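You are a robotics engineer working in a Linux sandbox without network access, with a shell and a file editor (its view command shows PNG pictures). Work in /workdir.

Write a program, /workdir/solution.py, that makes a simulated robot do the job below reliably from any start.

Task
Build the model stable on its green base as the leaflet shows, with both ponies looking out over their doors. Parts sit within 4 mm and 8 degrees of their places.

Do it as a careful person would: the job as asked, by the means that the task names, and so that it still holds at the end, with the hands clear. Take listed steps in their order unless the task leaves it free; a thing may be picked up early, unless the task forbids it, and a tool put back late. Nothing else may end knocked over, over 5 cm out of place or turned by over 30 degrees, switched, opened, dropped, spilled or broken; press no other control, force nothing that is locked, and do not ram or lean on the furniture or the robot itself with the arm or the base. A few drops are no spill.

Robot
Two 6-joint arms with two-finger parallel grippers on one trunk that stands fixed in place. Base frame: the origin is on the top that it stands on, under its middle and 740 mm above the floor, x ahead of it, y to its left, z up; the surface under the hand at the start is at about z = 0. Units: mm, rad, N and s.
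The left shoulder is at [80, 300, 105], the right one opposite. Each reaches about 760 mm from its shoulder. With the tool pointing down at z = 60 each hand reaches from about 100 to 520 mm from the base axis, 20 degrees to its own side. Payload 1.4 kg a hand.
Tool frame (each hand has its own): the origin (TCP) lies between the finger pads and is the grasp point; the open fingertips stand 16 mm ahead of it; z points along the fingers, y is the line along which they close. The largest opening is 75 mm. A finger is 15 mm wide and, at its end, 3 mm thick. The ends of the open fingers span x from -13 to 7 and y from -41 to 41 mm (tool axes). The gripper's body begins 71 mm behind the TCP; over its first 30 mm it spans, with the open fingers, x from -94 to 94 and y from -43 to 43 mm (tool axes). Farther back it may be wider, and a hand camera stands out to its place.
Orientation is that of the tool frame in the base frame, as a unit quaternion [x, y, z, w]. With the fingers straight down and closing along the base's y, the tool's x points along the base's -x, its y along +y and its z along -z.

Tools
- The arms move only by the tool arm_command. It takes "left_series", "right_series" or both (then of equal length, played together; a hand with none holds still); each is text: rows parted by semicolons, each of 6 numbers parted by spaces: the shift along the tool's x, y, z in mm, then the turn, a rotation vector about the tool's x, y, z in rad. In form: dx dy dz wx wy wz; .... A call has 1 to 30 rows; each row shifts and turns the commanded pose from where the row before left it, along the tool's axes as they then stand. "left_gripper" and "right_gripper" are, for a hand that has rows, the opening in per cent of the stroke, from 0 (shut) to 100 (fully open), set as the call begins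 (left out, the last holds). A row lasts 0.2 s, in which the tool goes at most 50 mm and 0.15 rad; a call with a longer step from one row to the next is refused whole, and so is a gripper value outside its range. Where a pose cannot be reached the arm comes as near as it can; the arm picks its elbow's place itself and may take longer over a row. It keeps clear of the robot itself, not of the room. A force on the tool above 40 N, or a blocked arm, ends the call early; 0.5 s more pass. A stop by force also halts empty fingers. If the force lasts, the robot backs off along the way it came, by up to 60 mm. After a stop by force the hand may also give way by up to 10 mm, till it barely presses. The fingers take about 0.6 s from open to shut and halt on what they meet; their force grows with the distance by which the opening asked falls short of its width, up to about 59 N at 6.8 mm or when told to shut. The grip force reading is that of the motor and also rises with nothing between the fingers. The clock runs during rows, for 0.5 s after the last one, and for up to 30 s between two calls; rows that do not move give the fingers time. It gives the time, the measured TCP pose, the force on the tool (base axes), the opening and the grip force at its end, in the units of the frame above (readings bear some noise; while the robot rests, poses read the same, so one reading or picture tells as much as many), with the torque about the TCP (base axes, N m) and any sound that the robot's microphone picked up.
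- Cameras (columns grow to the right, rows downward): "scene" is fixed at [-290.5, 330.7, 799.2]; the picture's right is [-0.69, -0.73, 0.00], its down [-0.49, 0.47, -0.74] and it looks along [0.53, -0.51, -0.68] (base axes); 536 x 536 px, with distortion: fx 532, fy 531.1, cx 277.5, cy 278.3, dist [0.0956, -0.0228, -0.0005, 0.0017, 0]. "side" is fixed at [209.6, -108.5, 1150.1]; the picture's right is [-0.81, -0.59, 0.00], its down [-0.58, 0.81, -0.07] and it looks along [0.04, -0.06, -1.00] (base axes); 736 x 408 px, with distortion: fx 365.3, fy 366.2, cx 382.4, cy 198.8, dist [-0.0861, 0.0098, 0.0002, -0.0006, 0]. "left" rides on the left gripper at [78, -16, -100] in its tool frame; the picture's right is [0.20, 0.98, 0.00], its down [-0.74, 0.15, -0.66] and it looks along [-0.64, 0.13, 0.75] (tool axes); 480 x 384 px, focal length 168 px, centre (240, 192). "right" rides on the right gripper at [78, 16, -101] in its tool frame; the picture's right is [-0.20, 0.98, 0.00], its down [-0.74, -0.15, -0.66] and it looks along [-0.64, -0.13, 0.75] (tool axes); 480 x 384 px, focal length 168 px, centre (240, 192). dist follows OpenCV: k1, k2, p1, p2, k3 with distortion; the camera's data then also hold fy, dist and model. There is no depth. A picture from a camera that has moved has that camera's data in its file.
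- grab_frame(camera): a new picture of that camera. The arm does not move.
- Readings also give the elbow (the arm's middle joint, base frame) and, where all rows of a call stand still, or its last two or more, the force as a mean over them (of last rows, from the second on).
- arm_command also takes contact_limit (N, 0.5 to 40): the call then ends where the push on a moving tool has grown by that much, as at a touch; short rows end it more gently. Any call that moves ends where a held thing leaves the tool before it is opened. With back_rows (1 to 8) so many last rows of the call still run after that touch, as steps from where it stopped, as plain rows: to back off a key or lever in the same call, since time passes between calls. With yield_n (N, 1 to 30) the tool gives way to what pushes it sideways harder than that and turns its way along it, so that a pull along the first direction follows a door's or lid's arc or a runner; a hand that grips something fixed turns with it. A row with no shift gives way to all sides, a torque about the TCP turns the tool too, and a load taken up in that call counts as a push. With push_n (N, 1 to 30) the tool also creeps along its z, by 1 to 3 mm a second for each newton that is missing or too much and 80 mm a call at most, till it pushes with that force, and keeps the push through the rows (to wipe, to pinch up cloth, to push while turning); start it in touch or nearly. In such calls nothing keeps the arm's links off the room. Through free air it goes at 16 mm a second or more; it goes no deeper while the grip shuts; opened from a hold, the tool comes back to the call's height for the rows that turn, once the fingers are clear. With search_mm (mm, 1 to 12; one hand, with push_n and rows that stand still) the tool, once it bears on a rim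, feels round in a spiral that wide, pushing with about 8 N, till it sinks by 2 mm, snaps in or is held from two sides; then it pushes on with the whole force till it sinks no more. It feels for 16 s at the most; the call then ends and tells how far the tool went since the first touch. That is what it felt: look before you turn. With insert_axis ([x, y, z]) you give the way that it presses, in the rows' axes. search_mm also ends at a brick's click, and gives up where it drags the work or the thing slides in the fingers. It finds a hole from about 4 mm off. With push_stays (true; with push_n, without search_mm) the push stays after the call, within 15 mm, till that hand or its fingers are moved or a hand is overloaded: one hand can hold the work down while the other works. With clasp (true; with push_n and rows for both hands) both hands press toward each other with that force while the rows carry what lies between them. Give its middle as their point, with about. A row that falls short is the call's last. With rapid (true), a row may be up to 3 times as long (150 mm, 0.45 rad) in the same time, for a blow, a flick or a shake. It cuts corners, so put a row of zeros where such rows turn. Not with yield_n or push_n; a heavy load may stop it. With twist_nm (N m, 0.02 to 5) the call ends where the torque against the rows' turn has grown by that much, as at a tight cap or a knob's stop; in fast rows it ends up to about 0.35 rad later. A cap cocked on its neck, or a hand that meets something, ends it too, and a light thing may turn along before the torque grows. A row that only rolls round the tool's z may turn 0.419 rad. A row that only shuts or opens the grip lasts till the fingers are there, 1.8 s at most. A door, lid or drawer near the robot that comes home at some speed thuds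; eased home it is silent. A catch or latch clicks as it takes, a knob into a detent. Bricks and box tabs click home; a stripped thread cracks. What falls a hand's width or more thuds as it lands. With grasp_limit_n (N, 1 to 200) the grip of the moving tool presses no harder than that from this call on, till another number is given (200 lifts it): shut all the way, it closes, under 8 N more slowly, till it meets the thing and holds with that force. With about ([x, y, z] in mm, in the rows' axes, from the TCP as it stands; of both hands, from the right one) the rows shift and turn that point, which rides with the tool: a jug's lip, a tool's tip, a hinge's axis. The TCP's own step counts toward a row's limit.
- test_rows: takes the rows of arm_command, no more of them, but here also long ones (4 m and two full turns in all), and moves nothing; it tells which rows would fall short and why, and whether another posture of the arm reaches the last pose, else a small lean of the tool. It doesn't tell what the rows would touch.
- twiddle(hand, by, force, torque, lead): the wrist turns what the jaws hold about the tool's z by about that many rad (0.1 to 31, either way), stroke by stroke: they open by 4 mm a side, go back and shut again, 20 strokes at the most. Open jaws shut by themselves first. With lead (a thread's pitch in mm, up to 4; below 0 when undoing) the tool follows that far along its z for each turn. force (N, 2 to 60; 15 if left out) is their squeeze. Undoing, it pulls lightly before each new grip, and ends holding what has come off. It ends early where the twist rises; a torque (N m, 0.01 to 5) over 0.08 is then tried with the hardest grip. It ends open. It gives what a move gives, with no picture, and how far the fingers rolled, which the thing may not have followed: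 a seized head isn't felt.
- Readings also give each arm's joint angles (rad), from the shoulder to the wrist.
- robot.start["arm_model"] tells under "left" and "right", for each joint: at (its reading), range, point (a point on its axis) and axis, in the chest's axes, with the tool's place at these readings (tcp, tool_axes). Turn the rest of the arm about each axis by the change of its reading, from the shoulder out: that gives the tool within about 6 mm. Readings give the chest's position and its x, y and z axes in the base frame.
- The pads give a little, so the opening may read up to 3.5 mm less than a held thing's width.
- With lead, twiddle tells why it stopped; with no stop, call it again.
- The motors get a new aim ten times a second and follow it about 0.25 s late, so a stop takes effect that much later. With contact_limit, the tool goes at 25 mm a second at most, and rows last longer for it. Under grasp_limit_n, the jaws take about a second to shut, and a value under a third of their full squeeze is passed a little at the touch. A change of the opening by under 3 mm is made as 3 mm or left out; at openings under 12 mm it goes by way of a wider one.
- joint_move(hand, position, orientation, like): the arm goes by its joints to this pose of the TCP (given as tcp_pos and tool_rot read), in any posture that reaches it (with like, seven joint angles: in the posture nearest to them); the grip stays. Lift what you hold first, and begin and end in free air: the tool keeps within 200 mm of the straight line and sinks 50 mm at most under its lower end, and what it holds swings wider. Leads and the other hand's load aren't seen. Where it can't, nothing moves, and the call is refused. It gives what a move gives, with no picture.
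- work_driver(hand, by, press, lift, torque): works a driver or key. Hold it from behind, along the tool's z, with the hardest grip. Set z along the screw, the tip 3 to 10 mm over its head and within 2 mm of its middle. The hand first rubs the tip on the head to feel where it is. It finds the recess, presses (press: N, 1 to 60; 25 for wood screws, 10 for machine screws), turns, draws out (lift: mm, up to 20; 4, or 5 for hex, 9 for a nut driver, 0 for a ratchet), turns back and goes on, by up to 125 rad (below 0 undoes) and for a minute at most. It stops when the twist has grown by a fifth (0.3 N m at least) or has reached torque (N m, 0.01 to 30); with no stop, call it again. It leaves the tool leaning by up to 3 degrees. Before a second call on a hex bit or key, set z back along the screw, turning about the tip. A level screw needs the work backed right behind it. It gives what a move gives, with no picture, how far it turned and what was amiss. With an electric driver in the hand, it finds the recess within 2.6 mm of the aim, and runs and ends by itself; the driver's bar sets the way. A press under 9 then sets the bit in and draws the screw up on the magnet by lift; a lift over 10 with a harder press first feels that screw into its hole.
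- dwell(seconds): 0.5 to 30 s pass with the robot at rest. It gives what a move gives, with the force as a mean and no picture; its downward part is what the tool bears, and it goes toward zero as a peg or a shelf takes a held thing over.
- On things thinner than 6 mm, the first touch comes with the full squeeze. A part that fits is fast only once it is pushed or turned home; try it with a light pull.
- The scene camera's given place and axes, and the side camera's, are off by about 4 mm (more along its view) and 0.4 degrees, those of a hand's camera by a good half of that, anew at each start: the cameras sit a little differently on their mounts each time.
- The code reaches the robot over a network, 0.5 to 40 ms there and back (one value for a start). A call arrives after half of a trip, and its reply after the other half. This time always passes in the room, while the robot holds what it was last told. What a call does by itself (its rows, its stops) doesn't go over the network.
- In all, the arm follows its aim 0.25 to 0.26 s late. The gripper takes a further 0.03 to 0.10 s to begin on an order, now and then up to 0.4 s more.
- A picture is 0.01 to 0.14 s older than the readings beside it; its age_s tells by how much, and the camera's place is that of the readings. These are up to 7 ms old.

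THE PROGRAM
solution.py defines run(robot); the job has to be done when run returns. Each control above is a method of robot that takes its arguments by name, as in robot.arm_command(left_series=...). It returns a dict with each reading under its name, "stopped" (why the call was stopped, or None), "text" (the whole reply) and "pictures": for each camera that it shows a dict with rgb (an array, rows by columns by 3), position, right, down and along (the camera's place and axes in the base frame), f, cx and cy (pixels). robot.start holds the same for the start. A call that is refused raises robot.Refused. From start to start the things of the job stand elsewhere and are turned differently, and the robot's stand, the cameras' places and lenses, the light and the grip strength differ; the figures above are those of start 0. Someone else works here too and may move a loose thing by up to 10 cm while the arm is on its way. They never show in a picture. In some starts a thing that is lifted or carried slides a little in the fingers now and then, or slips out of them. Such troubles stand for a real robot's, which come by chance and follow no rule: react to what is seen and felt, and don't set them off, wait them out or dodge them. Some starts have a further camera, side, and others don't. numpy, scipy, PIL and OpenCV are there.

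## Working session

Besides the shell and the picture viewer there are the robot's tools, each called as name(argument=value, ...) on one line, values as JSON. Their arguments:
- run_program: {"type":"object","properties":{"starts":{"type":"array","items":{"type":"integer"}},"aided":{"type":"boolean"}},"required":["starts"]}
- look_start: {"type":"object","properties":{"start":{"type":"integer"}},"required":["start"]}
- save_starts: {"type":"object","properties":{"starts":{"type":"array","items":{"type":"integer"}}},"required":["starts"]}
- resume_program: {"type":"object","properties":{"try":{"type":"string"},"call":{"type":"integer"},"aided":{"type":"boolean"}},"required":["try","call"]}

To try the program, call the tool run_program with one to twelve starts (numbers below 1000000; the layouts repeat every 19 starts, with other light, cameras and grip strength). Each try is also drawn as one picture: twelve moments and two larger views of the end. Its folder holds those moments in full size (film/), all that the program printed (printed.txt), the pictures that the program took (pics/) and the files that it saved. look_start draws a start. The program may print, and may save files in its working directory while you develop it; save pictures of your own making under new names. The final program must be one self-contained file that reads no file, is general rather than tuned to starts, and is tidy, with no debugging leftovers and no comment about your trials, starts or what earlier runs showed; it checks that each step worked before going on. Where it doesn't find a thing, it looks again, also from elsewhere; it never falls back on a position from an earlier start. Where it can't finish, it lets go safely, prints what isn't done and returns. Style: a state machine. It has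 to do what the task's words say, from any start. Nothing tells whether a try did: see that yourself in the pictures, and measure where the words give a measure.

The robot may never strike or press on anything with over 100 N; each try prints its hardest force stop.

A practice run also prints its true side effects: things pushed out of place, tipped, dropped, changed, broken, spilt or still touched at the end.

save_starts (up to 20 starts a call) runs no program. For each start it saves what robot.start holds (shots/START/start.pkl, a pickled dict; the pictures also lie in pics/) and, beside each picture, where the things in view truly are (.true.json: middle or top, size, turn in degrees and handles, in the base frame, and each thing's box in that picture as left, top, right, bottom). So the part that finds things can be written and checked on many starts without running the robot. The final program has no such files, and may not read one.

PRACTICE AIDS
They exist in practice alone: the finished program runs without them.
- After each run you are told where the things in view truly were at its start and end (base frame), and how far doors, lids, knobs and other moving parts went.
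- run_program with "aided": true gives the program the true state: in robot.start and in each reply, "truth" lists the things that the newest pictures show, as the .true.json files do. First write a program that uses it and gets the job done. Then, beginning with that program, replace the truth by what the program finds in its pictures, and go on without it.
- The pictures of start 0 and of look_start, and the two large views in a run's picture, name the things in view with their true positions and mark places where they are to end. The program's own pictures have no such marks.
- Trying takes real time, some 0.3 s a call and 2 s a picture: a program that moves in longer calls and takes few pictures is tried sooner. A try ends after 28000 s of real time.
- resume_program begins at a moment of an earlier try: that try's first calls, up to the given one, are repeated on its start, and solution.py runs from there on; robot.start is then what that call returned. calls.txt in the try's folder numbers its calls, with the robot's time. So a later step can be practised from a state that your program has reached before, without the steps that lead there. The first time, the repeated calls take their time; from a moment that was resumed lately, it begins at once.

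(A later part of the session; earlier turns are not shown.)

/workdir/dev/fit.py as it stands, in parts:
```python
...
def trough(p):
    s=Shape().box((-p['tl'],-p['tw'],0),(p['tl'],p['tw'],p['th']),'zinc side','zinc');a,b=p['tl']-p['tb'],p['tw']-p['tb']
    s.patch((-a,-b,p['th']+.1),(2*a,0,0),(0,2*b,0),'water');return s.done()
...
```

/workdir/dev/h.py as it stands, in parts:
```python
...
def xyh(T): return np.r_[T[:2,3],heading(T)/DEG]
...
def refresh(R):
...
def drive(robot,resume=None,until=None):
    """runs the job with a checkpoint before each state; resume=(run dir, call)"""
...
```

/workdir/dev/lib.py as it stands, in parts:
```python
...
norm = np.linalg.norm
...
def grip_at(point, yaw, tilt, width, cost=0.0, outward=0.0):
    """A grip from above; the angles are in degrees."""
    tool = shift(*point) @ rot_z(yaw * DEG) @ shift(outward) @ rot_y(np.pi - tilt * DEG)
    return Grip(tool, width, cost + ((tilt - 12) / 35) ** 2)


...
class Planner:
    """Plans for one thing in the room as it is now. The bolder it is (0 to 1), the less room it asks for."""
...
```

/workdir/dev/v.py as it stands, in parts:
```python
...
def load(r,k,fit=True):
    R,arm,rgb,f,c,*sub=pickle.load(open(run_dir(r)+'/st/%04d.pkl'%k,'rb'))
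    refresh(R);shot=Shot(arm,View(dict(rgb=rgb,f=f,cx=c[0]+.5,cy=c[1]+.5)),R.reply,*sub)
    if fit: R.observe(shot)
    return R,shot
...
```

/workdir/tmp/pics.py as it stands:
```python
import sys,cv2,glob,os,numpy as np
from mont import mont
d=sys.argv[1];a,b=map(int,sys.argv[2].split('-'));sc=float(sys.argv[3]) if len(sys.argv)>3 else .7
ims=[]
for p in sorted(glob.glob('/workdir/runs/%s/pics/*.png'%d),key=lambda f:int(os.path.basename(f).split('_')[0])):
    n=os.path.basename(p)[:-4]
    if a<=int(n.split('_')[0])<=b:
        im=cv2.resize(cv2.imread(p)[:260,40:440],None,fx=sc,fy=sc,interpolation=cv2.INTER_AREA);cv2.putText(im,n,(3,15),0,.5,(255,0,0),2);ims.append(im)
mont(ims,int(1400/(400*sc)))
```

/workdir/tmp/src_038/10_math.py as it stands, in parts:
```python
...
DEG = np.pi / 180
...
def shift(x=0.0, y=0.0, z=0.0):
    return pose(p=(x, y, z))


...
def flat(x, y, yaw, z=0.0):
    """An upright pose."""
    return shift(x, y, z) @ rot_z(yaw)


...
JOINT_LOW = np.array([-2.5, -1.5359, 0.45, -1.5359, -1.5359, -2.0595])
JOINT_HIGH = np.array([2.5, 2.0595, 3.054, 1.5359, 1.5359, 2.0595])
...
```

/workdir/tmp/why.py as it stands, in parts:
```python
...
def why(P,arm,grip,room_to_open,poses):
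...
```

View /workdir/tmp/m.png

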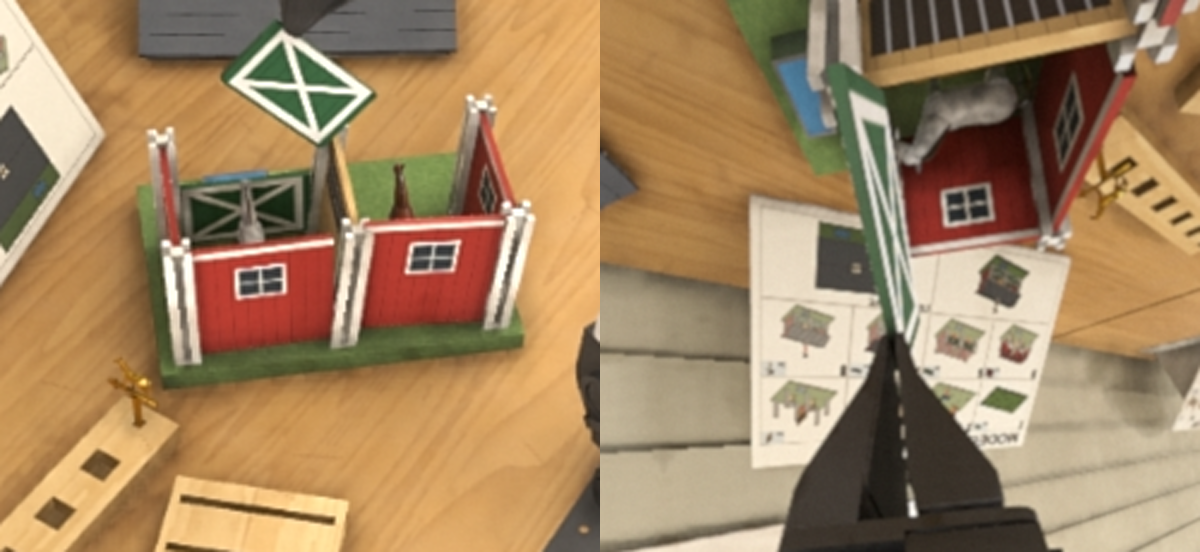

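```bash
cd /workdir
for f in runs/03[5-7]_*/log.txt runs/03[01]_*/log.txt runs/029_*/log.txt; do awk -v f=$(echo $f | cut -d/ -f2) '/=====/{g=$0} /TRACK/{s=$0; gsub(/[][]/,"",s); n=split(s,a," "); d=sqrt(a[n-5]^2+a[n-3]^2); if(d>5||a[n-1]^2>36) print f,$0," | ",substr(g,index(g,"["))}' $f; done | cut -c1-190; cat src/70_plan.py
```

```text
035_start232 101 TRACK grey pony 0.13 [5.9 0.0 -0.2 0.0 2.7 0.0]  |  [55.0 25.0] right True [12.3 0.0 45.5 -0.0 -160.0 -0.0] 1.75
035_start232 104 TRACK grey pony 0.35 [-6.1 -0.0 2.6 0.0 -3.0 0.0]  |  [55.0 25.0] right True [12.3 0.0 45.5 -0.0 -160.0 -0.0] 1.75
035_start232 138 TRACK brown pony 0.39 [11.8 -0.1 -2.5 -0.0 -4.7 -0.0]  |  [-55.0 25.0] right True [4.2 0.0 47.0 -0.0 -170.0 -0.0] 1.44
035_start232 146 TRACK brown pony 0.37 [-6.6 0.0 -2.9 0.0 1.5 0.0]  |  [-55.0 25.0] right True [4.2 0.0 47.0 -0.0 -170.0 -0.0] 1.44
035_start232 581 TRACK wall 0.19 [3.0 0.0 -5.7 0.0 -2.3 0.0]  |  [-55.0 80.0] right True [19.5 0.0 53.7 -0.0 -156.0 -0.0] 2.90
035_start234 117 TRACK brown pony 0.08 [-2.7 0.0 4.3 0.0 2.5 -0.0]  |  [-55.0 25.0] right True [-12.1 0.0 45.6 0.0 170.0 0.0] 3.17
035_start234 342 TRACK post 0.08 [4.9 0.1 -1.7 0.1 -3.5 -0.0]  |  [0.0 -30.0] right True [61.5 0.0 44.7 160.4 -0.0 -81.7] 3.46
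035_start234 722 TRACK door 0.12 [-10.4 -0.0 -0.8 -0.0 9.4 0.0]  |  [-55.0 -30.0] right True [-19.1 0.0 53.1 -0.0 -170.0 -0.0] 4.03
035_start234 724 TRACK door 0.11 [-6.9 -0.0 -1.1 -0.0 7.1 0.0]  |  [-55.0 -30.0] right True [-19.1 0.0 53.1 -0.0 -170.0 -0.0] 4.03
035_start234 727 TRACK door 0.09 [-5.5 -0.0 -0.5 -0.0 8.5 0.0]  |  [-55.0 -30.0] right True [-19.1 0.0 53.1 -0.0 -170.0 -0.0] 4.03
035_start234 1006 TRACK roof 0.52 [0.9 -0.0 -5.9 -0.0 -0.6 0.0]  |  [0.0 25.0] right True [37.0 0.0 51.0 -0.0 -144.0 -0.0] 2.21
035_start234 1041 TRACK vane 0.08 [-5.8 0.0 -2.5 0.0 5.4 0.0]  |  [0.0 0.0] right True [32.6 0.0 38.1 166.9 -0.0 -67.4] 2.94
035_start234 1277 TRACK vane 0.08 [5.3 -0.2 -3.7 -0.1 -4.0 0.0]  |  [0.0 0.0] right True [32.6 0.0 38.1 166.9 -0.0 -67.4] 2.94
035_start234 1388 TRACK vane 0.10 [2.0 0.0 9.1 -0.3 -4.4 0.1]  |  [0.0 0.0] right True [32.6 0.0 38.1 166.9 -0.0 -67.4] 2.94
035_start235 198 TRACK brown pony 0.08 [-1.0 0.0 6.4 0.0 2.0 0.0]  |  [-55.0 25.0] right True [12.1 -0.0 45.6 179.3 -0.0 -15.7] 1.71
035_start242 104 TRACK brown pony 0.38 [-1.0 0.0 5.9 0.0 0.4 0.0]  |  [-55.0 25.0] left True [19.8 -0.0 42.8 177.3 -0.0 -31.3] 1.87
035_start242 175 TRACK post 0.19 [3.5 -0.0 1.4 -0.0 -11.5 0.0]  |  [-110.0 80.0] left True [38.0 0.0 65.8 173.9 -0.0 -46.6] 2.55
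035_start242 906 TRACK vane 0.14 [-5.9 0.0 -2.6 0.0 1.7 0.0]  |  [0.0 0.0] left True [32.6 0.0 38.1 166.9 -0.0 -67.4] 3.11
036_start232 107 TRACK grey pony 0.28 [-4.9 -0.0 1.8 0.0 -4.1 -0.0]  |  [55.0 25.0] right True [12.3 0.0 45.5 -0.0 -160.0 -0.0] 1.77
036_start232 841 TRACK vane 0.07 [4.8 0.0 -3.4 0.0 -3.5 0.0]  |  [0.0 0.0] right True [32.6 0.0 38.1 -0.0 -136.0 -0.0] 3.46
036_start234 606 TRACK wall 0.07 [14.9 0.1 -5.5 0.1 -16.0 0.0]  |  [55.0 80.0] right True [40.0 0.0 41.4 -0.0 -144.0 -0.0] 5.02
036_start234 609 TRACK wall 0.18 [-3.9 -0.1 -5.3 -0.0 2.4 -0.0]  |  [55.0 80.0] right True [40.0 0.0 41.4 -0.0 -144.0 -0.0] 5.02
036_start234 620 TRACK wall 0.24 [6.8 0.0 -3.2 0.0 -5.0 -0.0]  |  [55.0 80.0] right True [40.0 0.0 41.4 -0.0 -144.0 -0.0] 5.02
036_start234 1024 TRACK vane 0.09 [-5.9 0.0 -2.3 0.0 6.0 0.0]  |  [0.0 0.0] right True [32.6 0.0 38.1 166.9 -0.0 -67.4] 3.00
036_start235 954 TRACK roof 0.10 [8.3 -0.0 0.5 -0.0 -1.6 -0.0]  |  [0.0 25.0] right True [29.6 0.0 55.6 -0.0 -152.0 -0.0] 2.35
036_start240 126 TRACK grey pony 0.08 [3.8 0.0 4.4 0.0 -0.7 0.0]  |  [55.0 25.0] right True [12.1 -0.0 45.6 179.3 -0.0 -15.7] 1.92
036_start240 216 TRACK post 0.10 [3.5 -0.0 4.2 -0.0 -1.4 0.0]  |  [110.0 80.0] right True [38.0 0.0 65.8 173.9 -0.0 -46.6] 2.28
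036_start242 109 TRACK brown pony 0.08 [3.0 -0.0 4.4 -0.0 0.2 0.0]  |  [-55.0 25.0] left True [19.8 -0.0 42.8 177.3 -0.0 -31.3] 1.84
037_start266 144 TRACK brown pony 0.18 [4.6 -0.0 5.6 0.0 2.3 0.0]  |  [-55.0 25.0] right True [12.1 -0.0 45.6 179.3 -0.0 -15.7] 1.38
037_start266 894 TRACK roof 0.14 [6.1 0.1 -3.2 0.0 -0.3 -0.0]  |  [0.0 25.0] right True [29.6 0.0 55.6 -0.0 -152.0 -0.0] 1.84
037_start271 108 TRACK grey pony 0.25 [-2.3 0.0 4.6 0.0 0.5 0.0]  |  [55.0 25.0] left True [19.8 -0.0 42.8 177.3 -0.0 -31.3] 1.76
037_start271 143 TRACK brown pony 0.17 [4.1 -0.0 3.6 -0.0 -1.4 0.0]  |  [-55.0 25.0] left True [12.1 -0.0 45.6 179.3 -0.0 -15.7] 1.58
037_start275 806 TRACK roof 0.10 [6.5 0.0 0.5 0.0 -1.6 -0.0]  |  [0.0 25.0] right True [29.6 0.0 55.6 -0.0 -152.0 -0.0] 2.35
037_start275 809 TRACK roof 0.17 [9.8 0.0 1.8 0.0 -2.5 -0.0]  |  [0.0 25.0] right True [29.6 0.0 55.6 -0.0 -152.0 -0.0] 2.35
037_start275 812 TRACK roof 0.13 [9.4 0.0 0.6 0.0 -2.1 -0.0]  |  [0.0 25.0] right True [29.6 0.0 55.6 -0.0 -152.0 -0.0] 2.35
037_start277 133 TRACK brown pony 0.25 [4.8 -0.0 4.6 -0.0 -0.7 -0.0]  |  [-55.0 25.0] right True [12.1 -0.0 45.6 179.3 -0.0 -15.7] 1.93
037_start277 352 TRACK post 0.10 [6.2 0.0 -1.5 0.0 -3.9 -0.0]  |  [0.0 -30.0] right True [61.5 0.0 44.7 160.4 -0.0 -81.7] 3.32
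030_start193 102 TRACK brown pony 0.15 [-2.2 0.0 4.9 0.0 1.8 0.0]  |  [-55.0 25.0] right True [12.3 0.0 45.5 -0.0 -160.0 -0.0] 1.71
030_start193 203 TRACK post 0.10 [5.8 0.1 -1.4 0.1 -3.0 -0.0]  |  [-110.0 -30.0] right True [46.8 0.0 59.9 170.2 -0.0 -58.6] 3.40
030_start193 801 TRACK door 0.09 [-0.7 -0.6 5.4 0.0 0.0 0.0]  |  [-55.0 -30.0] right True [-12.5 0.0 55.0 -0.0 -163.0 -0.0] 5.37
030_start196 332 TRACK post 0.14 [6.9 0.1 -0.4 0.1 -5.7 -0.0]  |  [0.0 -30.0] right True [61.5 0.0 44.7 160.4 -0.0 -81.7] 3.65
030_start196 869 TRACK vane 0.11 [-6.3 0.0 -1.0 0.0 1.1 0.0]  |  [0.0 0.0] right True [31.2 0.0 36.6 166.9 -0.0 -67.4] 2.81
030_start199 681 TRACK door 0.11 [8.1 0.0 -6.6 0.0 -6.7 -0.0]  |  [55.0 -30.0] right True [49.1 0.0 33.5 -0.0 -144.0 -0.0] 4.82
029_start114 71 TRACK trough 0.18 [0.8 -0.0 5.4 0.0 0.7 0.0]  |  [55.0 -72.0] right True [0.0 0.0 24.5 180.0 -0.0 -0.0] 3.64
029_start114 135 TRACK brown pony 0.27 [-7.9 0.0 1.5 0.0 2.3 0.0]  |  [-55.0 25.0] right True [12.1 -0.0 45.6 179.3 -0.0 -15.7] 1.41
029_start114 594 TRACK door 0.08 [-3.0 0.0 -7.2 0.0 6.5 -0.0]  |  [55.0 -30.0] right True [-19.1 0.0 53.1 -0.0 -170.0 -0.0] 4.86
# ---------------------------------------------------------------- choosing arms, grips and resting places

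IMPOSSIBLE = 100.0  # The cost of a step for which there is no move.


class Move:
    """One arm takes a thing by a grip and sets it into a seat, turned about the vertical and with one corner first;
    or it drags it there."""

    def __init__(self, arm, thing, grip, seat, turn=0.0, cost=0.0, dragged=False):
        self.arm, self.thing, self.grip, self.seat = arm, thing, grip, seat
        self.turn, self.cost, self.corner, self.dragged = turn, cost, (0, 0), dragged


class Planner:
    """Plans for one thing in the room as it is now. The bolder it is (0 to 1), the less room it asks for."""
    RELAY_COST = 4.0

    def __init__(self, room, thing, boldness=0.0):
        self.room, self.thing, self.kind, self.boldness = room, thing, thing.kind, boldness
        self.spaces = {arm: room.space(arm, *room.family(thing), alone=True) for arm in room.arms}
        self.least = np.array([0.045, 1.2, 4]) - boldness * np.array([0.03, 2.2, 3.5])

    def awkwardness(self, arm, grip, room_to_open, poses):
        """Grows as the hand nears a joint's limit or an obstacle with the thing at these poses."""
        hand, cost = hand_balls(arm.side, grip.width + 2 * room_to_open), 0.0
        for T in poses:
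            q = solve(arm.tool.shoulder, T @ grip.pose, self.least[0])
            if q is None:
                return np.inf
            fingers, rest = map(min, np.split(self.spaces[arm].arm_gaps(arm.tool, q, hand), [2 * len(FINGER_BALLS)]))
            if fingers < self.least[1] or rest < self.least[2]:
                return np.inf
            cost = max(cost, 0.12 / slack(q) + 4 / max(fingers, 0.5) + 8 / rest)
        return cost

    def taking(self, arm, grip, world, depth):
        likeness = sum(np.exp(-apart(grip.pose, failed.grip.pose)[1] / 0.3) for failed in self.thing.failures
                       if failed.arm is arm)
        poses = [world, shift(z=depth + 8) @ upright(world)]
        return grip.cost + likeness + self.awkwardness(arm, grip, self.kind.room, poses)

    def setting(self, arm, grip, world, depth):
        far = norm(world[:2, 3] - arm.tool.shoulder[:2]) / 400
        lifts = [depth + (6 if depth > 50 else 14), depth / 2, self.kind.drop * (depth > 50)]
        return far ** 2 + self.awkwardness(arm, grip, RELEASE, [shift(z=z) @ world for z in lifts])

    def feeding(self, move, corner):
        """How awkward it is to feed the thing into its seat with this corner first."""
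        foot, rim = self.kind.foot, move.seat.world @ rot_z(move.turn) @ shift(z=move.seat.depth)
        poses = [rim @ foot.tipped(corner, inset, height) for inset, height in (
            (foot.inset, 10), (foot.inset, -foot.dip), (-2, -foot.dip))]
        nearside = np.dot(corner, move.grip.pose[:2, 0])
        failures = sum(failed.seat is move.seat and failed.corner == corner for failed in self.thing.failures)
        return self.awkwardness(move.arm, move.grip, 0, poses) + 0.3 * (1 + nearside) + 2 * failures

    def way_in(self, arm, grip, world, room_to_open):
        """The pose from which the open hand can go straight to a grip on the thing at this pose, or None."""
        space = self.spaces[arm].with_solids([(world @ T, half) for T, half in self.thing.shape.solids])
        hand = hand_balls(arm.side, grip.width + 2 * room_to_open)
        return way_out(arm.tool, world @ grip.pose, hand, space, self.boldness)

    def moves(self, arm, grip, seat, cost):
        turns = 2 * np.pi * np.arange(self.kind.turns) / self.kind.turns
        costs = [cost + self.setting(arm, grip, seat.world @ rot_z(turn), seat.depth) for turn in turns]
        return [Move(arm, self.thing, grip, seat, *choice) for choice in zip(turns, costs)]

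    def best_of(self, moves, world=None, limit=np.inf):
        """The best of some moves (from a pose, if the thing is yet to be taken) that can be carried out, or None."""
        best = None
        for move in sorted(moves, key=lambda move: move.cost):
            if move.cost >= limit - 0.3:
                break
            if move.seat.depth:
                extra, move.corner = min((self.feeding(move, corner), corner) for corner in self.kind.foot.corners)
                move.cost += 0.4 * extra
            end = shift(z=self.kind.drop * bool(move.seat.between)) @ move.seat.world @ rot_z(move.turn)
            if (move.cost < limit and self.way_in(move.arm, move.grip, end, RELEASE) is not None
                    and (world is None or self.way_in(move.arm, move.grip, world, self.kind.room) is not None)):
                best, limit = move, move.cost
        return best

    def best_move(self, world, depth, seat, limit=np.inf):
        """The best move from a pose into a seat, or None."""
        moves = []
        for arm, grip in itertools.product(self.room.arms, self.kind.grips):
            cost = self.taking(arm, grip, world, depth)
            if cost < limit:
                moves += self.moves(arm, grip, seat, cost)
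        return self.best_of(moves, world, limit)

    def best_drag(self, world, seat, limit=np.inf):
        """The best move from a pose into a seat that does not lift the thing, or None."""
        way, best = [world] + line(world, seat.world, 15, 0.15), None
        for arm, grip in itertools.product(self.room.arms, self.kind.grips):
            cost = grip.cost + self.awkwardness(arm, grip, self.kind.room, way[::-1])
            if cost < limit and all(self.way_in(arm, grip, T, self.kind.room) is not None for T in (world, seat.world)):
                best, limit = Move(arm, self.thing, grip, seat, cost=cost, dragged=True), cost
        return best

    def onward(self, arm, seats):
        """The best move into one of these seats for the thing as it lies in the hand, or None."""
        grip = Grip(inverse(self.thing.local), arm.held_width)
        return self.best_of([move for seat in seats for move in self.moves(arm, grip, seat, 0)])

    def resting_places(self, seat):
        """Free seats of the racks and, for what can stand there, free places on the table on the way to a seat."""
        room, random = self.room, self.room.estimate.random
        places = [Seat(self.kind, other.parent, other.local, other.depth) for other in room.rack_seats
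                  if other.kind.foot is self.kind.foot]
        if self.kind is VANE:
            return [Seat(VANE, hole.parent, hole.local @ rot_z(angle * DEG), hole.depth)
                    for hole in places for angle in range(0, 360, 15)]
        if places:
            return [place for place in places if all(apart(place.world, thing.world)[0] > 10 or thing.seat is None
                                                     for thing in room.things)]
        balls, space = outline_balls(self.thing.shape), room.space(None, self.thing, table=False)
        for _ in range(600):
            part = random.random()
            spot = part * self.thing.world[:2, 3] + (1 - part) * seat.world[:2, 3] + random.normal(size=2) * 80
            world = flat(*spot, random.uniform(-np.pi, np.pi))
            if len(places) < 30 and 150 < spot[0] < 500 and space.gap(moved_balls(world, balls)) > 20:
                places.append(Seat(self.kind, None, world, 0))
        return places

    def next_move(self, seat, sooner=None):
        """The move that brings the thing into a seat, or else to a place from which it can be brought there.
        Such a first move may be planned for the room as it is sooner."""
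        thing, swivels = self.thing, self.kind is VANE and self.thing.parent is self.room.post_rack
        depth, sooner = thing.seat.depth if thing.seat else 0, sooner or self
        best, ends = self.best_move(thing.world, depth, seat), []
        limit = np.inf if best is None else best.cost - self.RELAY_COST
        for place in self.resting_places(seat) if limit > 4 else []:
            second = self.best_move(place.world, place.depth, seat, limit)
            if second:
                ends.append(place)
                spare = 2 * (limit - second.cost)
                first = (sooner.best_drag(thing.world, place, spare) if swivels
                         else sooner.best_move(thing.world, depth, place, spare))
                if first:
                    best, limit = first, second.cost + first.cost / 2
        return sooner.first_stroke(seat, ends) if swivels and not best else best

    def first_stroke(self, seat, ends):
        """The first of two strokes that turn the vane in its hole to one of these places, or None."""
        strokes = [self.best_drag(self.thing.world, place) for place in self.resting_places(seat)
                   if any(self.best_drag(place.world, end) for end in ends)]
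        return min(filter(None, strokes), key=lambda move: move.cost, default=None)


def early_swivel(room):
    """The stroke that the vane needs before it can be taken, made while the roof is not yet in the way; or None."""
    (roof_seat,), (vane_seat,) = room.steps[-2:]
    sooner, memory = Planner(room, room.vane), room.estimate.remember()
    room.roof.parent, room.roof.local = roof_seat.parent, roof_seat.local
    move = Planner(room, room.vane).next_move(vane_seat, sooner)
    room.estimate.recall(memory)
    return move if move and move.dragged else None


def next_goal(room):
    """The next place of the leaflet's steps, the farthest first, and a part for it; None when all are filled."""
    def distance(frame):
        return norm(frame.world[:3, 3] - room.nearest_arm(room.base).tool.shoulder)

    for free in filter(None, map(room.vacant, room.steps)):
        seat = max(free, key=distance)
        spare = [thing for thing in room.things if thing.kind is seat.kind and not room.in_place(thing)]
        return seat, min(spare, key=lambda thing: (thing.seat in room.rack_seats, distance(thing)))
    return None


def rehearse(room, base, limit=np.inf):
    """How hard it would be to build the stable on a base at this pose, or anything over the limit."""
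    memory, total = room.estimate.remember(), 0.0
    room.base.local = base
    while total < limit and (goal := next_goal(room)):
        seat, thing = goal
        move = thing is room.roof and early_swivel(room) or Planner(room, thing).next_move(seat)
        total += move.cost + 0.5 * max(move.cost - 4, 0) ** 2 + 2 * (move.seat is not seat) if move else IMPOSSIBLE
        thing, seat = (move.thing, move.seat) if move else (thing, seat)
        thing.seat, thing.parent, thing.local = seat, seat.parent, seat.local
    room.estimate.recall(memory)
    return total


def building_ease(room, arm, base):
    """How far from their limits the joints can stay when the tall panels are fed into a base at this pose."""
    grips, hand = [grip for grip in WALL_GRIPS if grip.cost < 0.3], hand_balls(arm.side, 14)

    def ease(seat, grip):
        poses = [base @ shift(z=z) @ seat.local @ grip.pose for z in (seat.depth + 6, 0)]
        postures = [solve(arm.tool.shoulder, T, -1) for T in poses]
        if any(q is None for q in postures):
            return -1
        return min(min(slack(q), own_gap(arm.tool, q, hand) / 60) for q in postures)

    seats = [seat for step in room.steps for seat in step if seat.kind in (WALL, DIVIDER)]
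    return min(max(ease(seat, grip) for grip in grips) for seat in seats)


def base_moves(room):
    """Moves that slide the base to different places, the most promising first."""
    base, planner, random = room.base, Planner(room, room.base), room.estimate.random
    arm = room.nearest_arm(base)
    balls, space = outline_balls(base.shape), room.space(None, *room.family(base), table=False)
    least, found, given = min(10, space.gap(moved_balls(base.world, balls)) - 1), [], []

    def cost(world):
        distance, angle = apart(base.world, world)
        crowding = 12 / max(space.gap(moved_balls(world, balls)), 1)
        return 25 * max(0, 0.2 - building_ease(room, arm, world)) + distance / 150 + angle / 3 + crowding

    for turn in range(1500):
        centre, width = (random.choice([T for _, T in found[:8]]), 0.2) if found and turn > 900 else (base.world, 1.0)
        step = random.uniform(-1, 1, 3) * (150, 150, 1) * width * random.random() ** 0.5
        world = shift(*step[:2]) @ centre @ rot_z(step[2])
        if all(space.gap(moved_balls(T, balls)) > least for T in line(base.world, world, 15, 0.1)[::-1]):
            found = sorted(found + [(cost(world), world)], key=lambda entry: entry[0])
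    for _, world in found:
        if all(np.dot(apart(world, other), (1, 130)) > 35 for other in given):
            move = planner.best_drag(base.world, Seat(BASE, None, world, 0), 6)
            if move:
                given.append(world)
                yield move


def base_move(room):
    """The move that slides the base to where it is easiest to build on it, or None if it is as well left alone."""
    best, limit = None, np.inf
    for count, move in enumerate(itertools.islice(base_moves(room), 8)):
        if count >= 3 and limit < IMPOSSIBLE:
            break
        total = rehearse(room, move.seat.world, limit)
        room.note("rehearse", move.seat.world, float(total))
        if total < limit:
            best, limit = move, total
    return best if rehearse(room, room.base.world, limit + 2) >= limit + 2 else None
```

```bash
cd /workdir && cat > solution.py <<'E'
import sys; sys.path.insert(0,'/workdir/dev')
from h import *
def run(robot):
    drive(robot,until=lambda job,name: name in ('pick','give_up') or len(job.troubles)>1)
E
```

```text
(no output)
```

run_program(starts=[302], aided=true)

```text
start 302: the program ran to its end; ended at 147 s after 41 calls; force stops 0; side effects: none; picture: runs/041_start302/film.png
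truly, at the start (base frame, mm): stable base middle [309.0, 169.0, 8.0], turned -170.0 degrees; grooved post middle [405.0, 681.0, 64.0], turned -84.0 degrees; grooved post middle [410.0, 633.0, 64.0], turned -84.0 degrees; grooved post middle [415.0, 585.0, 64.0], turned -84.0 degrees; grooved post middle [420.0, 537.0, 64.0], turned -84.0 degrees; grooved post middle [425.0, 490.0, 64.0], turned -84.0 degrees; grooved post middle [430.0, 442.0, 64.0], turned -84.0 degrees; red wall middle [163.0, 624.0, 55.0], turned 17.0 degrees; red wall middle [174.0, 587.0, 55.0], turned 17.0 degrees; red wall middle [186.0, 549.0, 55.0], turned 17.0 degrees; red wall middle [197.0, 512.0, 55.0], turned 17.0 degrees; stall divider middle [208.0, 475.0, 55.0], turned 17.0 degrees; green half door middle [220.0, 437.0, 33.0], turned 17.0 degrees; green half door middle [231.0, 400.0, 33.0], turned 17.0 degrees; brown pony middle [170.0, -11.0, 39.0], turned -12.0 degrees; grey pony middle [102.0, 85.0, 39.0], turned -83.0 degrees
truly, at the end (base frame, mm): stable base middle [309.0, 169.0, 8.0], turned -170.0 degrees; grooved post middle [405.0, 681.0, 64.0], turned -84.0 degrees; grooved post middle [410.0, 633.0, 64.0], turned -84.0 degrees; grooved post middle [415.0, 585.0, 64.0], turned -84.0 degrees; grooved post middle [420.0, 537.0, 64.0], turned -84.0 degrees; grooved post middle [425.0, 490.0, 64.0], turned -84.0 degrees; grooved post middle [430.0, 442.0, 64.0], turned -84.0 degrees; red wall middle [163.0, 624.0, 55.0], turned 17.0 degrees; red wall middle [174.0, 587.0, 55.0], turned 17.0 degrees; red wall middle [186.0, 549.0, 55.0], turned 17.0 degrees; red wall middle [197.0, 512.0, 55.0], turned 17.0 degrees; stall divider middle [208.0, 475.0, 55.0], turned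 17.0 degrees; green half door middle [220.0, 437.0, 33.0], turned 17.0 degrees; green half door middle [231.0, 400.0, 33.0], turned 17.0 degrees; brown pony middle [170.0, -11.0, 39.0], turned -12.0 degrees; grey pony middle [102.0, 85.0, 39.0], turned -83.0 degrees
```

```bash
cd /workdir; cp tmp/final_038.py solution.py; cat runs/041_start302/log.txt | cut -c1-170 | tail -40; ls runs/041_start302/*.pkl; cat tmp/why.py | head -30
```

```text
0 > survey cpu 1 rss 91 t 0
35 > arrange cpu 39 rss 453 t 70
37 refit base 0.92 0.92
37 inspect base 345 321 345 321
37 rehearse [307.5 172.0 0.0 0.0 0.0 -166.2] 65.04
37 rehearse [286.9 164.4 0.0 0.0 0.0 -172.3] 64.15
37 rehearse [323.2 188.3 0.0 0.0 0.0 -160.4] 65.37
37 > choose cpu 86 rss 453 t 104
37 > plan cpu 86 rss 453 t 104
41 refit trough 0.74 0.72
41 inspect trough 65 52 65 52
41 ===== trough [55.0 -72.0] left True [-4.3 0.0 24.1 0.0 170.0 0.0] 4.44
41 > pick cpu 87 rss 453 t 147
runs/041_start302/ck0_0.0.pkl
runs/041_start302/ck35_69.6.pkl
runs/041_start302/ck37_104.3.pkl
runs/041_start302/ck41_146.6.pkl
runs/041_start302/truth.pkl
import sys
from h import *
from fake import *
def why(P,arm,grip,room_to_open,poses):
    hand=hand_balls(arm.side,grip.width+2*room_to_open)
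    for T in poses:
        q=solve(arm.tool.shoulder,T@grip.pose,-9)
        if q is None: return 'far'
        if slack(q)<P.least[0]: return 'j%d%s'%(np.argmin(np.minimum(q-JOINT_LOW,JOINT_HIGH-q))+1,' %.2f'%slack(q))
        g=P.spaces[arm].arm_gaps(arm.tool,q,hand);nf=2*len(FINGER_BALLS)
        if g[:nf].min()<P.least[1]: return 'fing %.0f'%g[:nf].min()
        if g[-1]<P.least[2]: return 'own %.0f'%(g[-1]/2)
        if g[nf:].min()<P.least[2]: return 'body%d %.0f'%(g[nf:].argmin(),g[nf:].min())
    return 'OK'
if __name__=='__main__':
  for n in map(int,sys.argv[1].split(',')):
    job=pickle.load(open('/workdir/tmp/fakejob%d.pkl'%n,'rb'));R=refresh(job.room);t=job.thing;P=Planner(R,t);g=job.goal
    print(n,t.name,xyh(t.world),'goal',xyh(g.world),'base',xyh(R.base.world))
    for arm in R.arms:
        d=t.seat.depth if t.seat else 0
        print(arm.side,'take',[why(P,arm,gr,t.kind.room,[t.world,shift(z=d+8)@t.world])+('' if P.way_in(arm,gr,t.world,t.kind.room) is not None else '*') for gr in t.kind.grips])
        print(arm.side,'set',[why(P,arm,gr,RELEASE,[shift(z=z)@g.world for z in (0,g.depth+14)]) for gr in t.kind.grips])
```

```bash
cd /workdir && ./r tmp/pics.py 039_start302 54-71 0.85; cat src/40_space.py; cat > tmp/t.py <<'E'
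from v import *
import json
from why import why
R,job,name=pickle.load(open('/workdir/runs/041_start302/ck41_146.6.pkl','rb'));refresh(R)
print('trough first',xyh(R.trough.world))
for n in ('054_right','068_right','071_right','088_right'):
    d='/workdir/runs/039_start302/pics/'+n;j=json.load(open(d+'.json'));b=cv2.imread(d+'.png').astype(int)
    m=(b[...,0]>b[...,2]*1.3+15)&(b[...,0]>120);m[250:]=0
    k,l,st,c=cv2.connectedComponentsWithStats(m.astype('u1'));i=1+st[1:,4].argmax();v,u=np.nonzero(l==i)
    D=np.c_[(u-240)/j['f'],(v-192)/j['f'],np.ones(len(u))]@np.array([j['right'],j['down'],j['along']])
    P=j['position']+D*((19-j['position'][2])/D[:,2:]);w,V=np.linalg.eigh(np.cov(P[:,:2].T));print(n,P.mean(0),np.degrees(np.arctan2(*V[::-1,1])))
E
./r tmp/t.py
```

```text
# ---------------------------------------------------------------- free space

def beads(a, b, radius, count):
    """Balls (x, y, z, radius) along a line."""
    return np.column_stack([np.linspace(a, b, count), np.full(count, radius)])


def camera_mount(side):
    sign = SIDES[side]
    axes = np.array([(0.203 * sign, 0.979, 0), (-0.738, 0.153 * sign, -0.657), (-0.643, 0.133 * sign, 0.754)]).T
    return pose(Rotation.from_matrix(axes).as_matrix(), (78, -16 * sign, -100.5))


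def finger_balls():
    """Balls that fill the finger on the side of +y, with its pad at y = 0."""
    balls = []
    for z in (14.5, 9, 3, -4, -12, -21, -31, -42, -54):
        front, back, inner, outer = (np.interp(-z, -FINGER[:, 0], FINGER[:, k]) for k in range(1, 5))
        radius = (outer - inner) / 2
        ends = (front + 1 - radius, inner + radius, z), (back + min(radius, 4), inner + radius, z)
        balls.append(beads(*ends, radius, 2 + int((front - back) / (4 * radius + 2))))
    return np.vstack(balls + [beads((-2, 15, -66), (-80, 15, -66), 12, 5)])


def gripper_balls(side):
    """Balls that fill the gripper's body and the camera, in the tool's frame."""
    lens = camera_mount(side)[:3, 3] + (7, 0, -8)
    rails = [beads((x, -36, -86), (x, 36, -86), 15, 5) for x in (-5, -30, -55, -80)]
    return np.vstack(rails + [beads((-44, 0, -115), (-44, 0, -175), 38, 3), beads((-10, 0, -135), lens, 10, 7),
                              [(*lens, 21)]])


FULL_OPENING = 75.0
FINGER_BALLS = finger_balls()
GRIPPER_BALLS = {side: gripper_balls(side) for side in SIDES}
LINK_BALLS = {1: beads((0, 0, 130), (0, 0, UPPER_ARM), 45, 4), 2: beads((-60, 0, 50), FOREARM, 42, 5),
              3: beads((0, 0, WRIST), (-65, 0, WRIST), 40, 3)}


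def outline_balls(shape):
    """Points on the edges of a shape's solids."""
    points = []
    for T, half in shape.solids:
        for k, signs in itertools.product(range(3), itertools.product((-1, 1), repeat=2)):
            ends = np.array([np.insert(signs, k, end) for end in (-1, 1)]) * half
            points.append(beads(*apply(T, ends), 0, 2 + int(half[k] / 7)))
    return np.vstack(points)


def moved_balls(T, balls):
    return np.column_stack([apply(T, balls[:, :3]), balls[:, 3]])


def hand_balls(side, opening):
    finger = FINGER_BALLS + (0, opening / 2, 0, 0)
    return np.vstack([finger, finger * (1, -1, 1, 1), GRIPPER_BALLS[side]])


def own_gap(tool, q, hand):
    """How far the hand is from where the robot keeps it off its own upper arm and shoulder."""
    if q[2] < 1.9:
        return np.inf
    frames = links(np.array([0, 0, SHOULDERS[tool.side][2]]), tool.read_angles(q))
    balls = moved_balls(frames[6], hand)
    along = apply(inverse(frames[1]), balls[:, :3])
    along[:, 2] -= np.clip(along[:, 2], 0, UPPER_ARM)
    foot = np.maximum(abs(balls[:, :3]) - (38, 100, 54), 0)
    return np.min(np.minimum(norm(along, axis=1) - 49, norm(foot, axis=1) - 5) - balls[:, 3])


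TABLE_SOLID = shift(z=-500), (3000, 3000, 500)
LIMBS = {link: Shape().box(low, high, "unknown").done() for link, low, high in (
    (1, (-42, -42, 0), (42, 42, UPPER_ARM + 42)), (2, (-100, -42, 0), (0, 42, FOREARM[2] + 40)),
    (3, (-95, -40, 0), (40, 40, WRIST + 40)), (6, (-100, -50, -190), (18, 50, -64)))}


def trunk_shape():
    """The robot's mast with its foot, and the shoulders on their plates."""
    shape = Shape().box((-46, -46, 0), (46, 46, 75), "unknown").box((-30, -25, 75), (25, 25, 650), "unknown")
    for x, y, z in SHOULDERS.values():
        shape.box((x - 40, y - 40, 0), (x + 40, y + 40, z), "unknown")
        shape.box((x - 40, y - 100, 0), (x + 40, y + 100, 5), "unknown")
    return shape.done()


def boxes(frames, margin=0.0):
    """The boxes that fill these frames' shapes."""
    return [(frame.world @ T, half + margin) for frame in frames for T, half in frame.shape.solids]


class Space:
    """Boxes to keep clear of."""

    def __init__(self, solids):
        self.solids = solids
        backs = np.array([inverse(T) for T, _ in solids], np.float32)
        self.turns = backs[:, :3, :3].transpose(1, 0, 2).reshape(-1, 3)
        self.shifts = backs[:, :3, 3].T[:, :, None]
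        self.halves = np.array([half for _, half in solids], np.float32).T[:, :, None]

    def with_solids(self, solids):
        return Space(self.solids + solids)

    def gaps(self, balls):
        """How far each ball is from the nearest box."""
        local = (self.turns @ balls[:, :3].T.astype(np.float32)).reshape(3, -1, len(balls)) + self.shifts
        beyond = abs(local) - self.halves
        outside = np.sqrt(np.sum(np.maximum(beyond, 0) ** 2, 0)) + np.minimum(beyond.max(0), 0)
        return outside.min(0) - balls[:, 3]

    def gap(self, balls):
        return float(self.gaps(balls).min())

    def arm_gaps(self, tool, q, hand):
        """The gaps of an arm in this posture, beginning with those of the balls that ride with the tool. The wrist
        also has to stay ahead of the first joint's axis."""
        frames = links(tool.shoulder, q)
        balls = [moved_balls(frames[6], hand)] + [moved_balls(frames[k], LINK_BALLS[k]) for k in LINK_BALLS]
        wrist_ahead = apply(inverse(frames[0]), frames[4][:3, 3])[0]
        return np.r_[self.gaps(np.vstack(balls)), 2 * own_gap(tool, q, hand), wrist_ahead - 20]

    def arm_gap(self, tool, q, hand):
        return float(self.arm_gaps(tool, q, hand).min())


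def way_out(tool, T, hand, space, leeway=0.0):
    """The nearest pose clear of everything that the hand can go to in a straight line without turning, or None.
    With some mm of leeway it may pass closer to things."""
    level = np.cross(T[:3, 1], UP)
    ways = np.array([UP, -T[:3, 2], UP + level, UP - level, level, -level])
    ways, least = list(ways / norm(ways, axis=1, keepdims=True)), None
    for length in range(0, 150, 10):
        for way in ways.copy():
            there = pose(p=length * way) @ T
            q = solve(tool.shoulder, there, 0.03 - 0.01 * leeway)
            gap = -np.inf if q is None else space.arm_gap(tool, q, hand) + leeway
            least = min(gap - 0.7, 4) - leeway if least is None else least
            if gap > 14:
                return there
            if not gap > least:
                ways = [other for other in ways if other is not way]
    return None


JOINT_REACH = np.array([500.0, 500.0, 450.0, 340.0, 280.0, 130.0])


def joint_distance(a, b):
    return norm((a - b) * JOINT_REACH, axis=-1)


def find_way(start, goal, gap, random, margin=25.0):
    """Postures that lead from start to goal with gap(q) above a margin, which may narrow near the ends; or None."""
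    ends = [(q, min(margin, gap(q) - 2)) for q in (start, goal)]

    def spare(q):
        return gap(q) - min([margin] + [least + 0.08 * joint_distance(q, end) for end, least in ends])

    def advance(a, b):
        """The farthest posture toward b that can be reached from a, and whether that is b."""
        length, gone, reached = joint_distance(a, b), 0.0, a
        while True:
            q = a + (b - a) * min(gone / max(length, 1e-9), 1)
            room = spare(q)
            if room < 0:
                return reached, False
            if gone >= length:
                return b, True
            reached, gone = q, gone + max(6.0, 0.8 * room)

    def grow(tree, target):
        nearest = min(tree, key=lambda way: joint_distance(way[-1], target))
        reached, arrived = advance(nearest[-1], target)
        if arrived or joint_distance(reached, nearest[-1]) > 10:
            tree.append(nearest + [reached])
        return arrived

    def shorten(way):
        for _ in range(25 * (len(way) > 2)):
            i, j = sorted(random.choice(len(way) - 1, 2, replace=False))
            a, b = (way[k] + (way[k + 1] - way[k]) * random.random() for k in (i, j))
            if advance(a, b)[1]:
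                way = way[:i + 1] + [a, b] + way[j + 1:]
        return way

    if advance(start, goal)[1]:
        return [start, goal]
    trees = [[start]], [[goal]]
    for turn in range(400):
        mine, other = trees[turn % 2], trees[1 - turn % 2]
        middle = start + (goal - start) * random.random() + np.array([0, -0.15, -0.15, 0, 0, 0])
        target = middle + random.normal(size=6) * min(0.15 + turn / 300, 0.7)
        grow(mine, np.clip(target, JOINT_LOW + 0.05, JOINT_HIGH - 0.05))
        if grow(other, mine[-1][-1]):
            return shorten(trees[0][-1] + trees[1][-1][-2::-1])
    return None
trough first [  46.5 -109.3   14.1]
054_right [  43.  -110.5   19. ] -167.93510038795952
068_right [  76.6 -174.5   19. ] -169.83082977225857
071_right [  76.4 -174.8   19. ] -168.35186910723925
088_right [  74.8 -171.3   19. ] -169.56382179697465
```

View /workdir/tmp/m.png

```text
The path /workdir/tmp/m.png does not exist. Please provide a valid path.
```

```bash
cd /workdir && ls -la tmp/m.png; cat > tmp/t.py <<'E'
from v import *
from why import why
R,job,name=pickle.load(open('/workdir/runs/041_start302/ck41_146.6.pkl','rb'));refresh(R)
t=R.trough;t.local=flat(77,-173,13*DEG)
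P=Planner(R,t,.7)
print(JOINT_LOW,JOINT_HIGH,[a.tool.shoulder for a in R.arms])
for arm in R.arms:
    for yaw,w in ((0,22),(180,22),(90,50),(270,50)):
        print(arm.side,yaw,[(tilt,why(P,arm,grip_at((0,0,24.5),yaw,tilt,w),10,[t.world,shift(z=8)@t.world])) for tilt in range(-50,51,10)])
E
./r tmp/t.py; sed -n 60,174p src/10_math.py
```

```text
[-2.5 -1.5  0.5 -1.5 -1.5 -2.1] [2.5 2.1 3.1 1.5 1.5 2.1] [array([ 63.8, 295.7, 104.5]), array([  59.6, -300.4,  100.3])]
left 0 [(-50, 'fing -6'), (-40, 'body30 -14'), (-30, 'body30 -7'), (-20, 'body30 1'), (-10, 'fing -4'), (0, 'fing -2'), (10, 'fing -5'), (20, 'fing -5'), (30, 'j4 -0.01'), (40, 'j4 -0.21'), (50, 'far')]
left 180 [(-50, 'far'), (-40, 'far'), (-30, 'far'), (-20, 'j4 0.00'), (-10, 'body42 -51'), (0, 'fing -1'), (10, 'fing -4'), (20, 'fing -3'), (30, 'fing -5'), (40, 'fing -8'), (50, 'fing -12')]
left 90 [(-50, 'j6 -0.89'), (-40, 'j6 -0.86'), (-30, 'j6 -0.85'), (-20, 'j6 -0.85'), (-10, 'j6 -0.85'), (0, 'j6 -0.86'), (10, 'j6 -0.88'), (20, 'j6 -0.90'), (30, 'far'), (40, 'far'), (50, 'far')]
left 270 [(-50, 'far'), (-40, 'far'), (-30, 'far'), (-20, 'far'), (-10, 'far'), (0, 'far'), (10, 'fing -20'), (20, 'fing -10'), (30, 'body42 -41'), (40, 'body30 -22'), (50, 'body30 -25')]
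right 0 [(-50, 'fing -6'), (-40, 'body43 -13'), (-30, 'body43 -17'), (-20, 'body43 -16'), (-10, 'body43 -17'), (0, 'body43 -19'), (10, 'body43 -20'), (20, 'body43 -20'), (30, 'body43 -24'), (40, 'body43 -24'), (50, 'j6 -0.12')]
right 180 [(-50, 'j1 -0.04'), (-40, 'body43 -31'), (-30, 'body43 -28'), (-20, 'body43 -25'), (-10, 'body43 -24'), (0, 'body43 -20'), (10, 'body43 -20'), (20, 'j6 -0.01'), (30, 'j6 -0.23'), (40, 'j6 -0.42'), (50, 'j6 -0.59')]
right 90 [(-50, 'fing -6'), (-40, 'body42 -33'), (-30, 'body39 -19'), (-20, 'body43 -21'), (-10, 'body43 -45'), (0, 'body43 -72'), (10, 'body43 -96'), (20, 'body43 -94'), (30, 'body43 -75'), (40, 'body43 -73'), (50, 'body43 -71')]
right 270 [(-50, 'fing -23'), (-40, 'fing -36'), (-30, 'fing -36'), (-20, 'j6 0.01'), (-10, 'j6 -0.33'), (0, 'j6 -0.54'), (10, 'j6 -0.68'), (20, 'j6 -0.78'), (30, 'j6 -0.85'), (40, 'j6 -0.90'), (50, 'j6 -0.95')]
    return pose(cv2.Rodrigues(np.array(d[3:], float))[0], d[:3])


def untwist(T):
    return np.r_[T[:3, 3], Rotation.from_matrix(T[:3, :3]).as_rotvec()]


def inverse(T):
    return pose(T[:3, :3].T, -T[:3, :3].T @ T[:3, 3])


def apply(T, points):
    return np.asarray(points, float) @ T[:3, :3].T + T[:3, 3]


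def about(point, T):
    """The motion T, carried out about a point instead of the origin."""
    return pose(p=point) @ T @ pose(p=-np.asarray(point, float))


def skew(v):
    return np.array([[0, -v[2], v[1]], [v[2], 0, -v[0]], [-v[1], v[0], 0]])


def adjoint(T):
    """Turns a small twist in the frame T into the same motion in the outer frame."""
    A = np.zeros((6, 6))
    A[:3, :3] = A[3:, 3:] = T[:3, :3]
    A[:3, 3:] = skew(T[:3, 3]) @ T[:3, :3]
    return A


def heading(T):
    return np.arctan2(T[1, 0] - T[0, 1], T[0, 0] + T[1, 1])


def place_of(T):
    return np.array([T[0, 3], T[1, 3], heading(T)])


def upright(T):
    return flat(*place_of(T), T[2, 3])


def lean(T):
    return np.arccos(np.clip(T[2, 2], -1, 1))


def wrap(a):
    return (a + np.pi) % (2 * np.pi) - np.pi


def apart(A, B):
    """The distance and the angle between two poses."""
    cosine = (np.sum(A[:3, :3] * B[:3, :3]) - 1) / 2
    return norm(A[:3, 3] - B[:3, 3]), np.arccos(np.clip(cosine, -1, 1))


def line(A, B, mm=10.0, rad=0.05):
    """Poses along the straight way from A to B, without A."""
    turn, way = untwist(inverse(A) @ B)[3:], B[:3, 3] - A[:3, 3]
    count = max(1, int(np.ceil(max(norm(way) / mm, norm(turn) / rad))))
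    return [pose(p=way * k / count) @ A @ twist(np.r_[0, 0, 0, turn * k / count]) for k in range(1, count + 1)]


# ---------------------------------------------------------------- the arms' kinematics

SIDES = {"left": 1.0, "right": -1.0}
UPPER_ARM, FOREARM, WRIST, TOOL = 264.0, np.array([-60.0, 0.0, 245.0]), 74.0, np.array([44.0, 0.0, 166.3])
JOINT_AXES = (2, 1, 1, 1, 0, 2)
JOINT_LOW = np.array([-2.5, -1.5359, 0.45, -1.5359, -1.5359, -2.0595])
JOINT_HIGH = np.array([2.5, 2.0595, 3.054, 1.5359, 1.5359, 2.0595])
SHOULDERS = {side: np.array([60.0, 300.0 * sign, 105.0]) for side, sign in SIDES.items()}


def links(shoulder, q):
    """The frames of the six joints and that of the tool."""
    steps = (pose(p=shoulder) @ rot_z(q[0]), shift(20) @ rot_y(q[1]), shift(z=UPPER_ARM) @ rot_y(q[2]),
             pose(p=FOREARM) @ rot_y(q[3]), shift(z=WRIST) @ rot_x(q[4]), rot_z(q[5]), pose(p=TOOL))
    return list(itertools.accumulate(steps, np.matmul))


def forward(shoulder, q):
    return links(shoulder, q)[-1]


def solve(shoulder, T, margin=0.0):
    """The joint angles for a pose of the tool, or None if they are not that far within their limits."""
    wrist = T[:3, 3] - T[:3, :3] @ TOOL - shoulder
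    yaw = np.arctan2(wrist[1], wrist[0])
    M = rot_z(-yaw) @ T
    pitch = np.arctan2(M[0, 2], M[2, 2]) % (2 * np.pi)
    r, z = np.hypot(wrist[0], wrist[1]) - 20 - WRIST * np.sin(pitch), wrist[2] - WRIST * np.cos(pitch)
    forearm = np.hypot(FOREARM[0], FOREARM[2])
    cosine = (r * r + z * z - UPPER_ARM ** 2 - forearm ** 2) / (2 * UPPER_ARM * forearm)
    if abs(cosine) > 1:
        return None
    bend = np.arccos(cosine)
    upper = np.arctan2(r, z) - np.arctan2(forearm * np.sin(bend), UPPER_ARM + forearm * cosine)
    elbow = bend + np.arctan2(-FOREARM[0], FOREARM[2])
    q = np.array([yaw, upper, elbow, pitch - upper - elbow, -np.arcsin(np.clip(M[1, 2], -1, 1)),
                  np.arctan2(M[1, 0], M[1, 1])])
    return q if slack(q) >= margin else None


def slack(q):
    """How far the nearest joint is from its limit."""
    return min((q - JOINT_LOW).min(), (JOINT_HIGH - q).min())


def joint_motions(shoulder, q):
    """The tool's twist in the base frame for a turn of each joint (6 x 6)."""
    frames = np.array(links(shoulder, q)[:6])
    axes = frames[np.arange(6), :3, JOINT_AXES]
    return np.vstack([np.cross(frames[:, :3, 3], axes).T, axes.T])ls: cannot access 'tmp/m.png': No such file or directory
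```

```bash
cd /workdir
cat r; cat tmp/robust.py; ./r - <<'E'
import glob,json,os,numpy as np
d='/workdir/runs/039_start307/pics/'
rows=[]
for p in sorted(glob.glob(d+'*_[lr]*.json'),key=lambda f:int(os.path.basename(f).split('_')[0])):
    j=json.load(open(p));n=os.path.basename(p)[:-5];P=np.array(j['position'])
    R=np.array([j['right'],j['down'],j['along']]).T
    s=1 if 'left' in n else -1
    M=np.array([(0.203*s,0.979,0),(-0.738,0.153*s,-0.657),(-0.643,0.133*s,0.754)]).T
    T=P-R@M.T@np.array([78,-16*s,-100.5]);rows.append((n,T))
last={};out=[]
for n,T in rows:
    s=n.split('_')[1]
    if s not in last or np.linalg.norm(T[:2]-last[s][0][:2])>45:
        last[s]=[T,len(out)];out.append([n,T.round().astype(int),0])
    out[last[s][1]][2]+=1
print('; '.join('%s %s x%d'%(n[:n.index('_')+2],' '.join(map(str,T)),k) for n,T,k in out if k>=9))
E
```

```text
#!/bin/bash
cd /workdir; rm -f tmp/m.png; PYTHONPATH=/workdir/dev:/workdir/tmp:$PYTHONPATH OPENBLAS_NUM_THREADS=1 python "$@"
import sys
from h import *
from fake import Fake,L
Room.note=lambda *a:0
def room_of(n,seed):
    R=Room(Fake(n));R.estimate.random=np.random.default_rng(seed);rng=R.estimate.random
    for t in R.loose: t.local=flat(*np.array(L[str(n)][t.name])*[1,1,DEG]);R.lost.discard(t);R.unseen.discard(t)
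    for a in R.arms: a.tool.errors=rng.normal(size=21)*Tool.SPREAD
    return R
def bold(room):
    memory,out,worst=room.estimate.remember(),[],0
    for _ in range(40):
        goal=next_goal(room)
        if not goal: break
        seat,thing=goal;move=thing is room.roof and early_swivel(room);b=0
        if not move:
            for b in (0,.35,.7):
                move=Planner(room,thing,b).next_move(seat)
                if move: break
        if not move: out.append(thing.name+'!!')
        elif b: out.append('%s:%.2f'%(thing.name,b))
        thing,seat=(move.thing,move.seat) if move else (thing,seat)
        thing.seat,thing.parent,thing.local=seat,seat.parent,seat.local
    room.estimate.recall(memory);return out
for n in map(int,sys.argv[1].split(',')):
  for seed in range(int(sys.argv[2]),int(sys.argv[3])):
    t0=time.time();R=room_of(n,seed);rng=R.estimate.random
    mv=base_move(R);B=mv.seat.world if mv else R.base.world;res=[]
    total=rehearse(R,B)
    for k in range(3):
        R.base.local=B@flat(*rng.normal(size=3)*(5,5,2*DEG))
        for a in R.arms: a.tool.errors=a.tool.errors+rng.normal(size=21)*Tool.SPREAD*.2
        res.append(bold(R))
    print(n,seed,fmt(B),'%.0f'%total,res,'%.0fs'%(time.time()-t0),flush=True)
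168_r 244 -152 84 x34; 181_l 176 18 160 x29; 341_r 381 -233 109 x13; 402_l 347 -101 124 x16; 559_l 171 -160 128 x9; 607_l 218 -8 228 x9; 609_r 300 -176 193 x9; 640_l 243 160 160 x46; 677_r 165 -47 161 x32; 799_l 307 -50 234 x10; 801_r 418 -179 191 x10; 854_l 239 124 103 x20; 872_r 178 -13 161 x11; 930_l 257 -70 237 x10; 932_r 337 -233 195 x10; 983_l 203 -126 197 x16; 1039_l 241 123 101 x10; 1082_l 177 -30 230 x12; 1084_r 228 -201 194 x12; 1148_l 362 15 168 x9; 1150_r 345 -119 187 x9; 1200_l 183 63 226 x12; 1202_r 293 -106 182 x11; 1243_l 403 30 162 x15; 1305_l 202 30 224 x10; 1307_r 304 -178 207 x10
```

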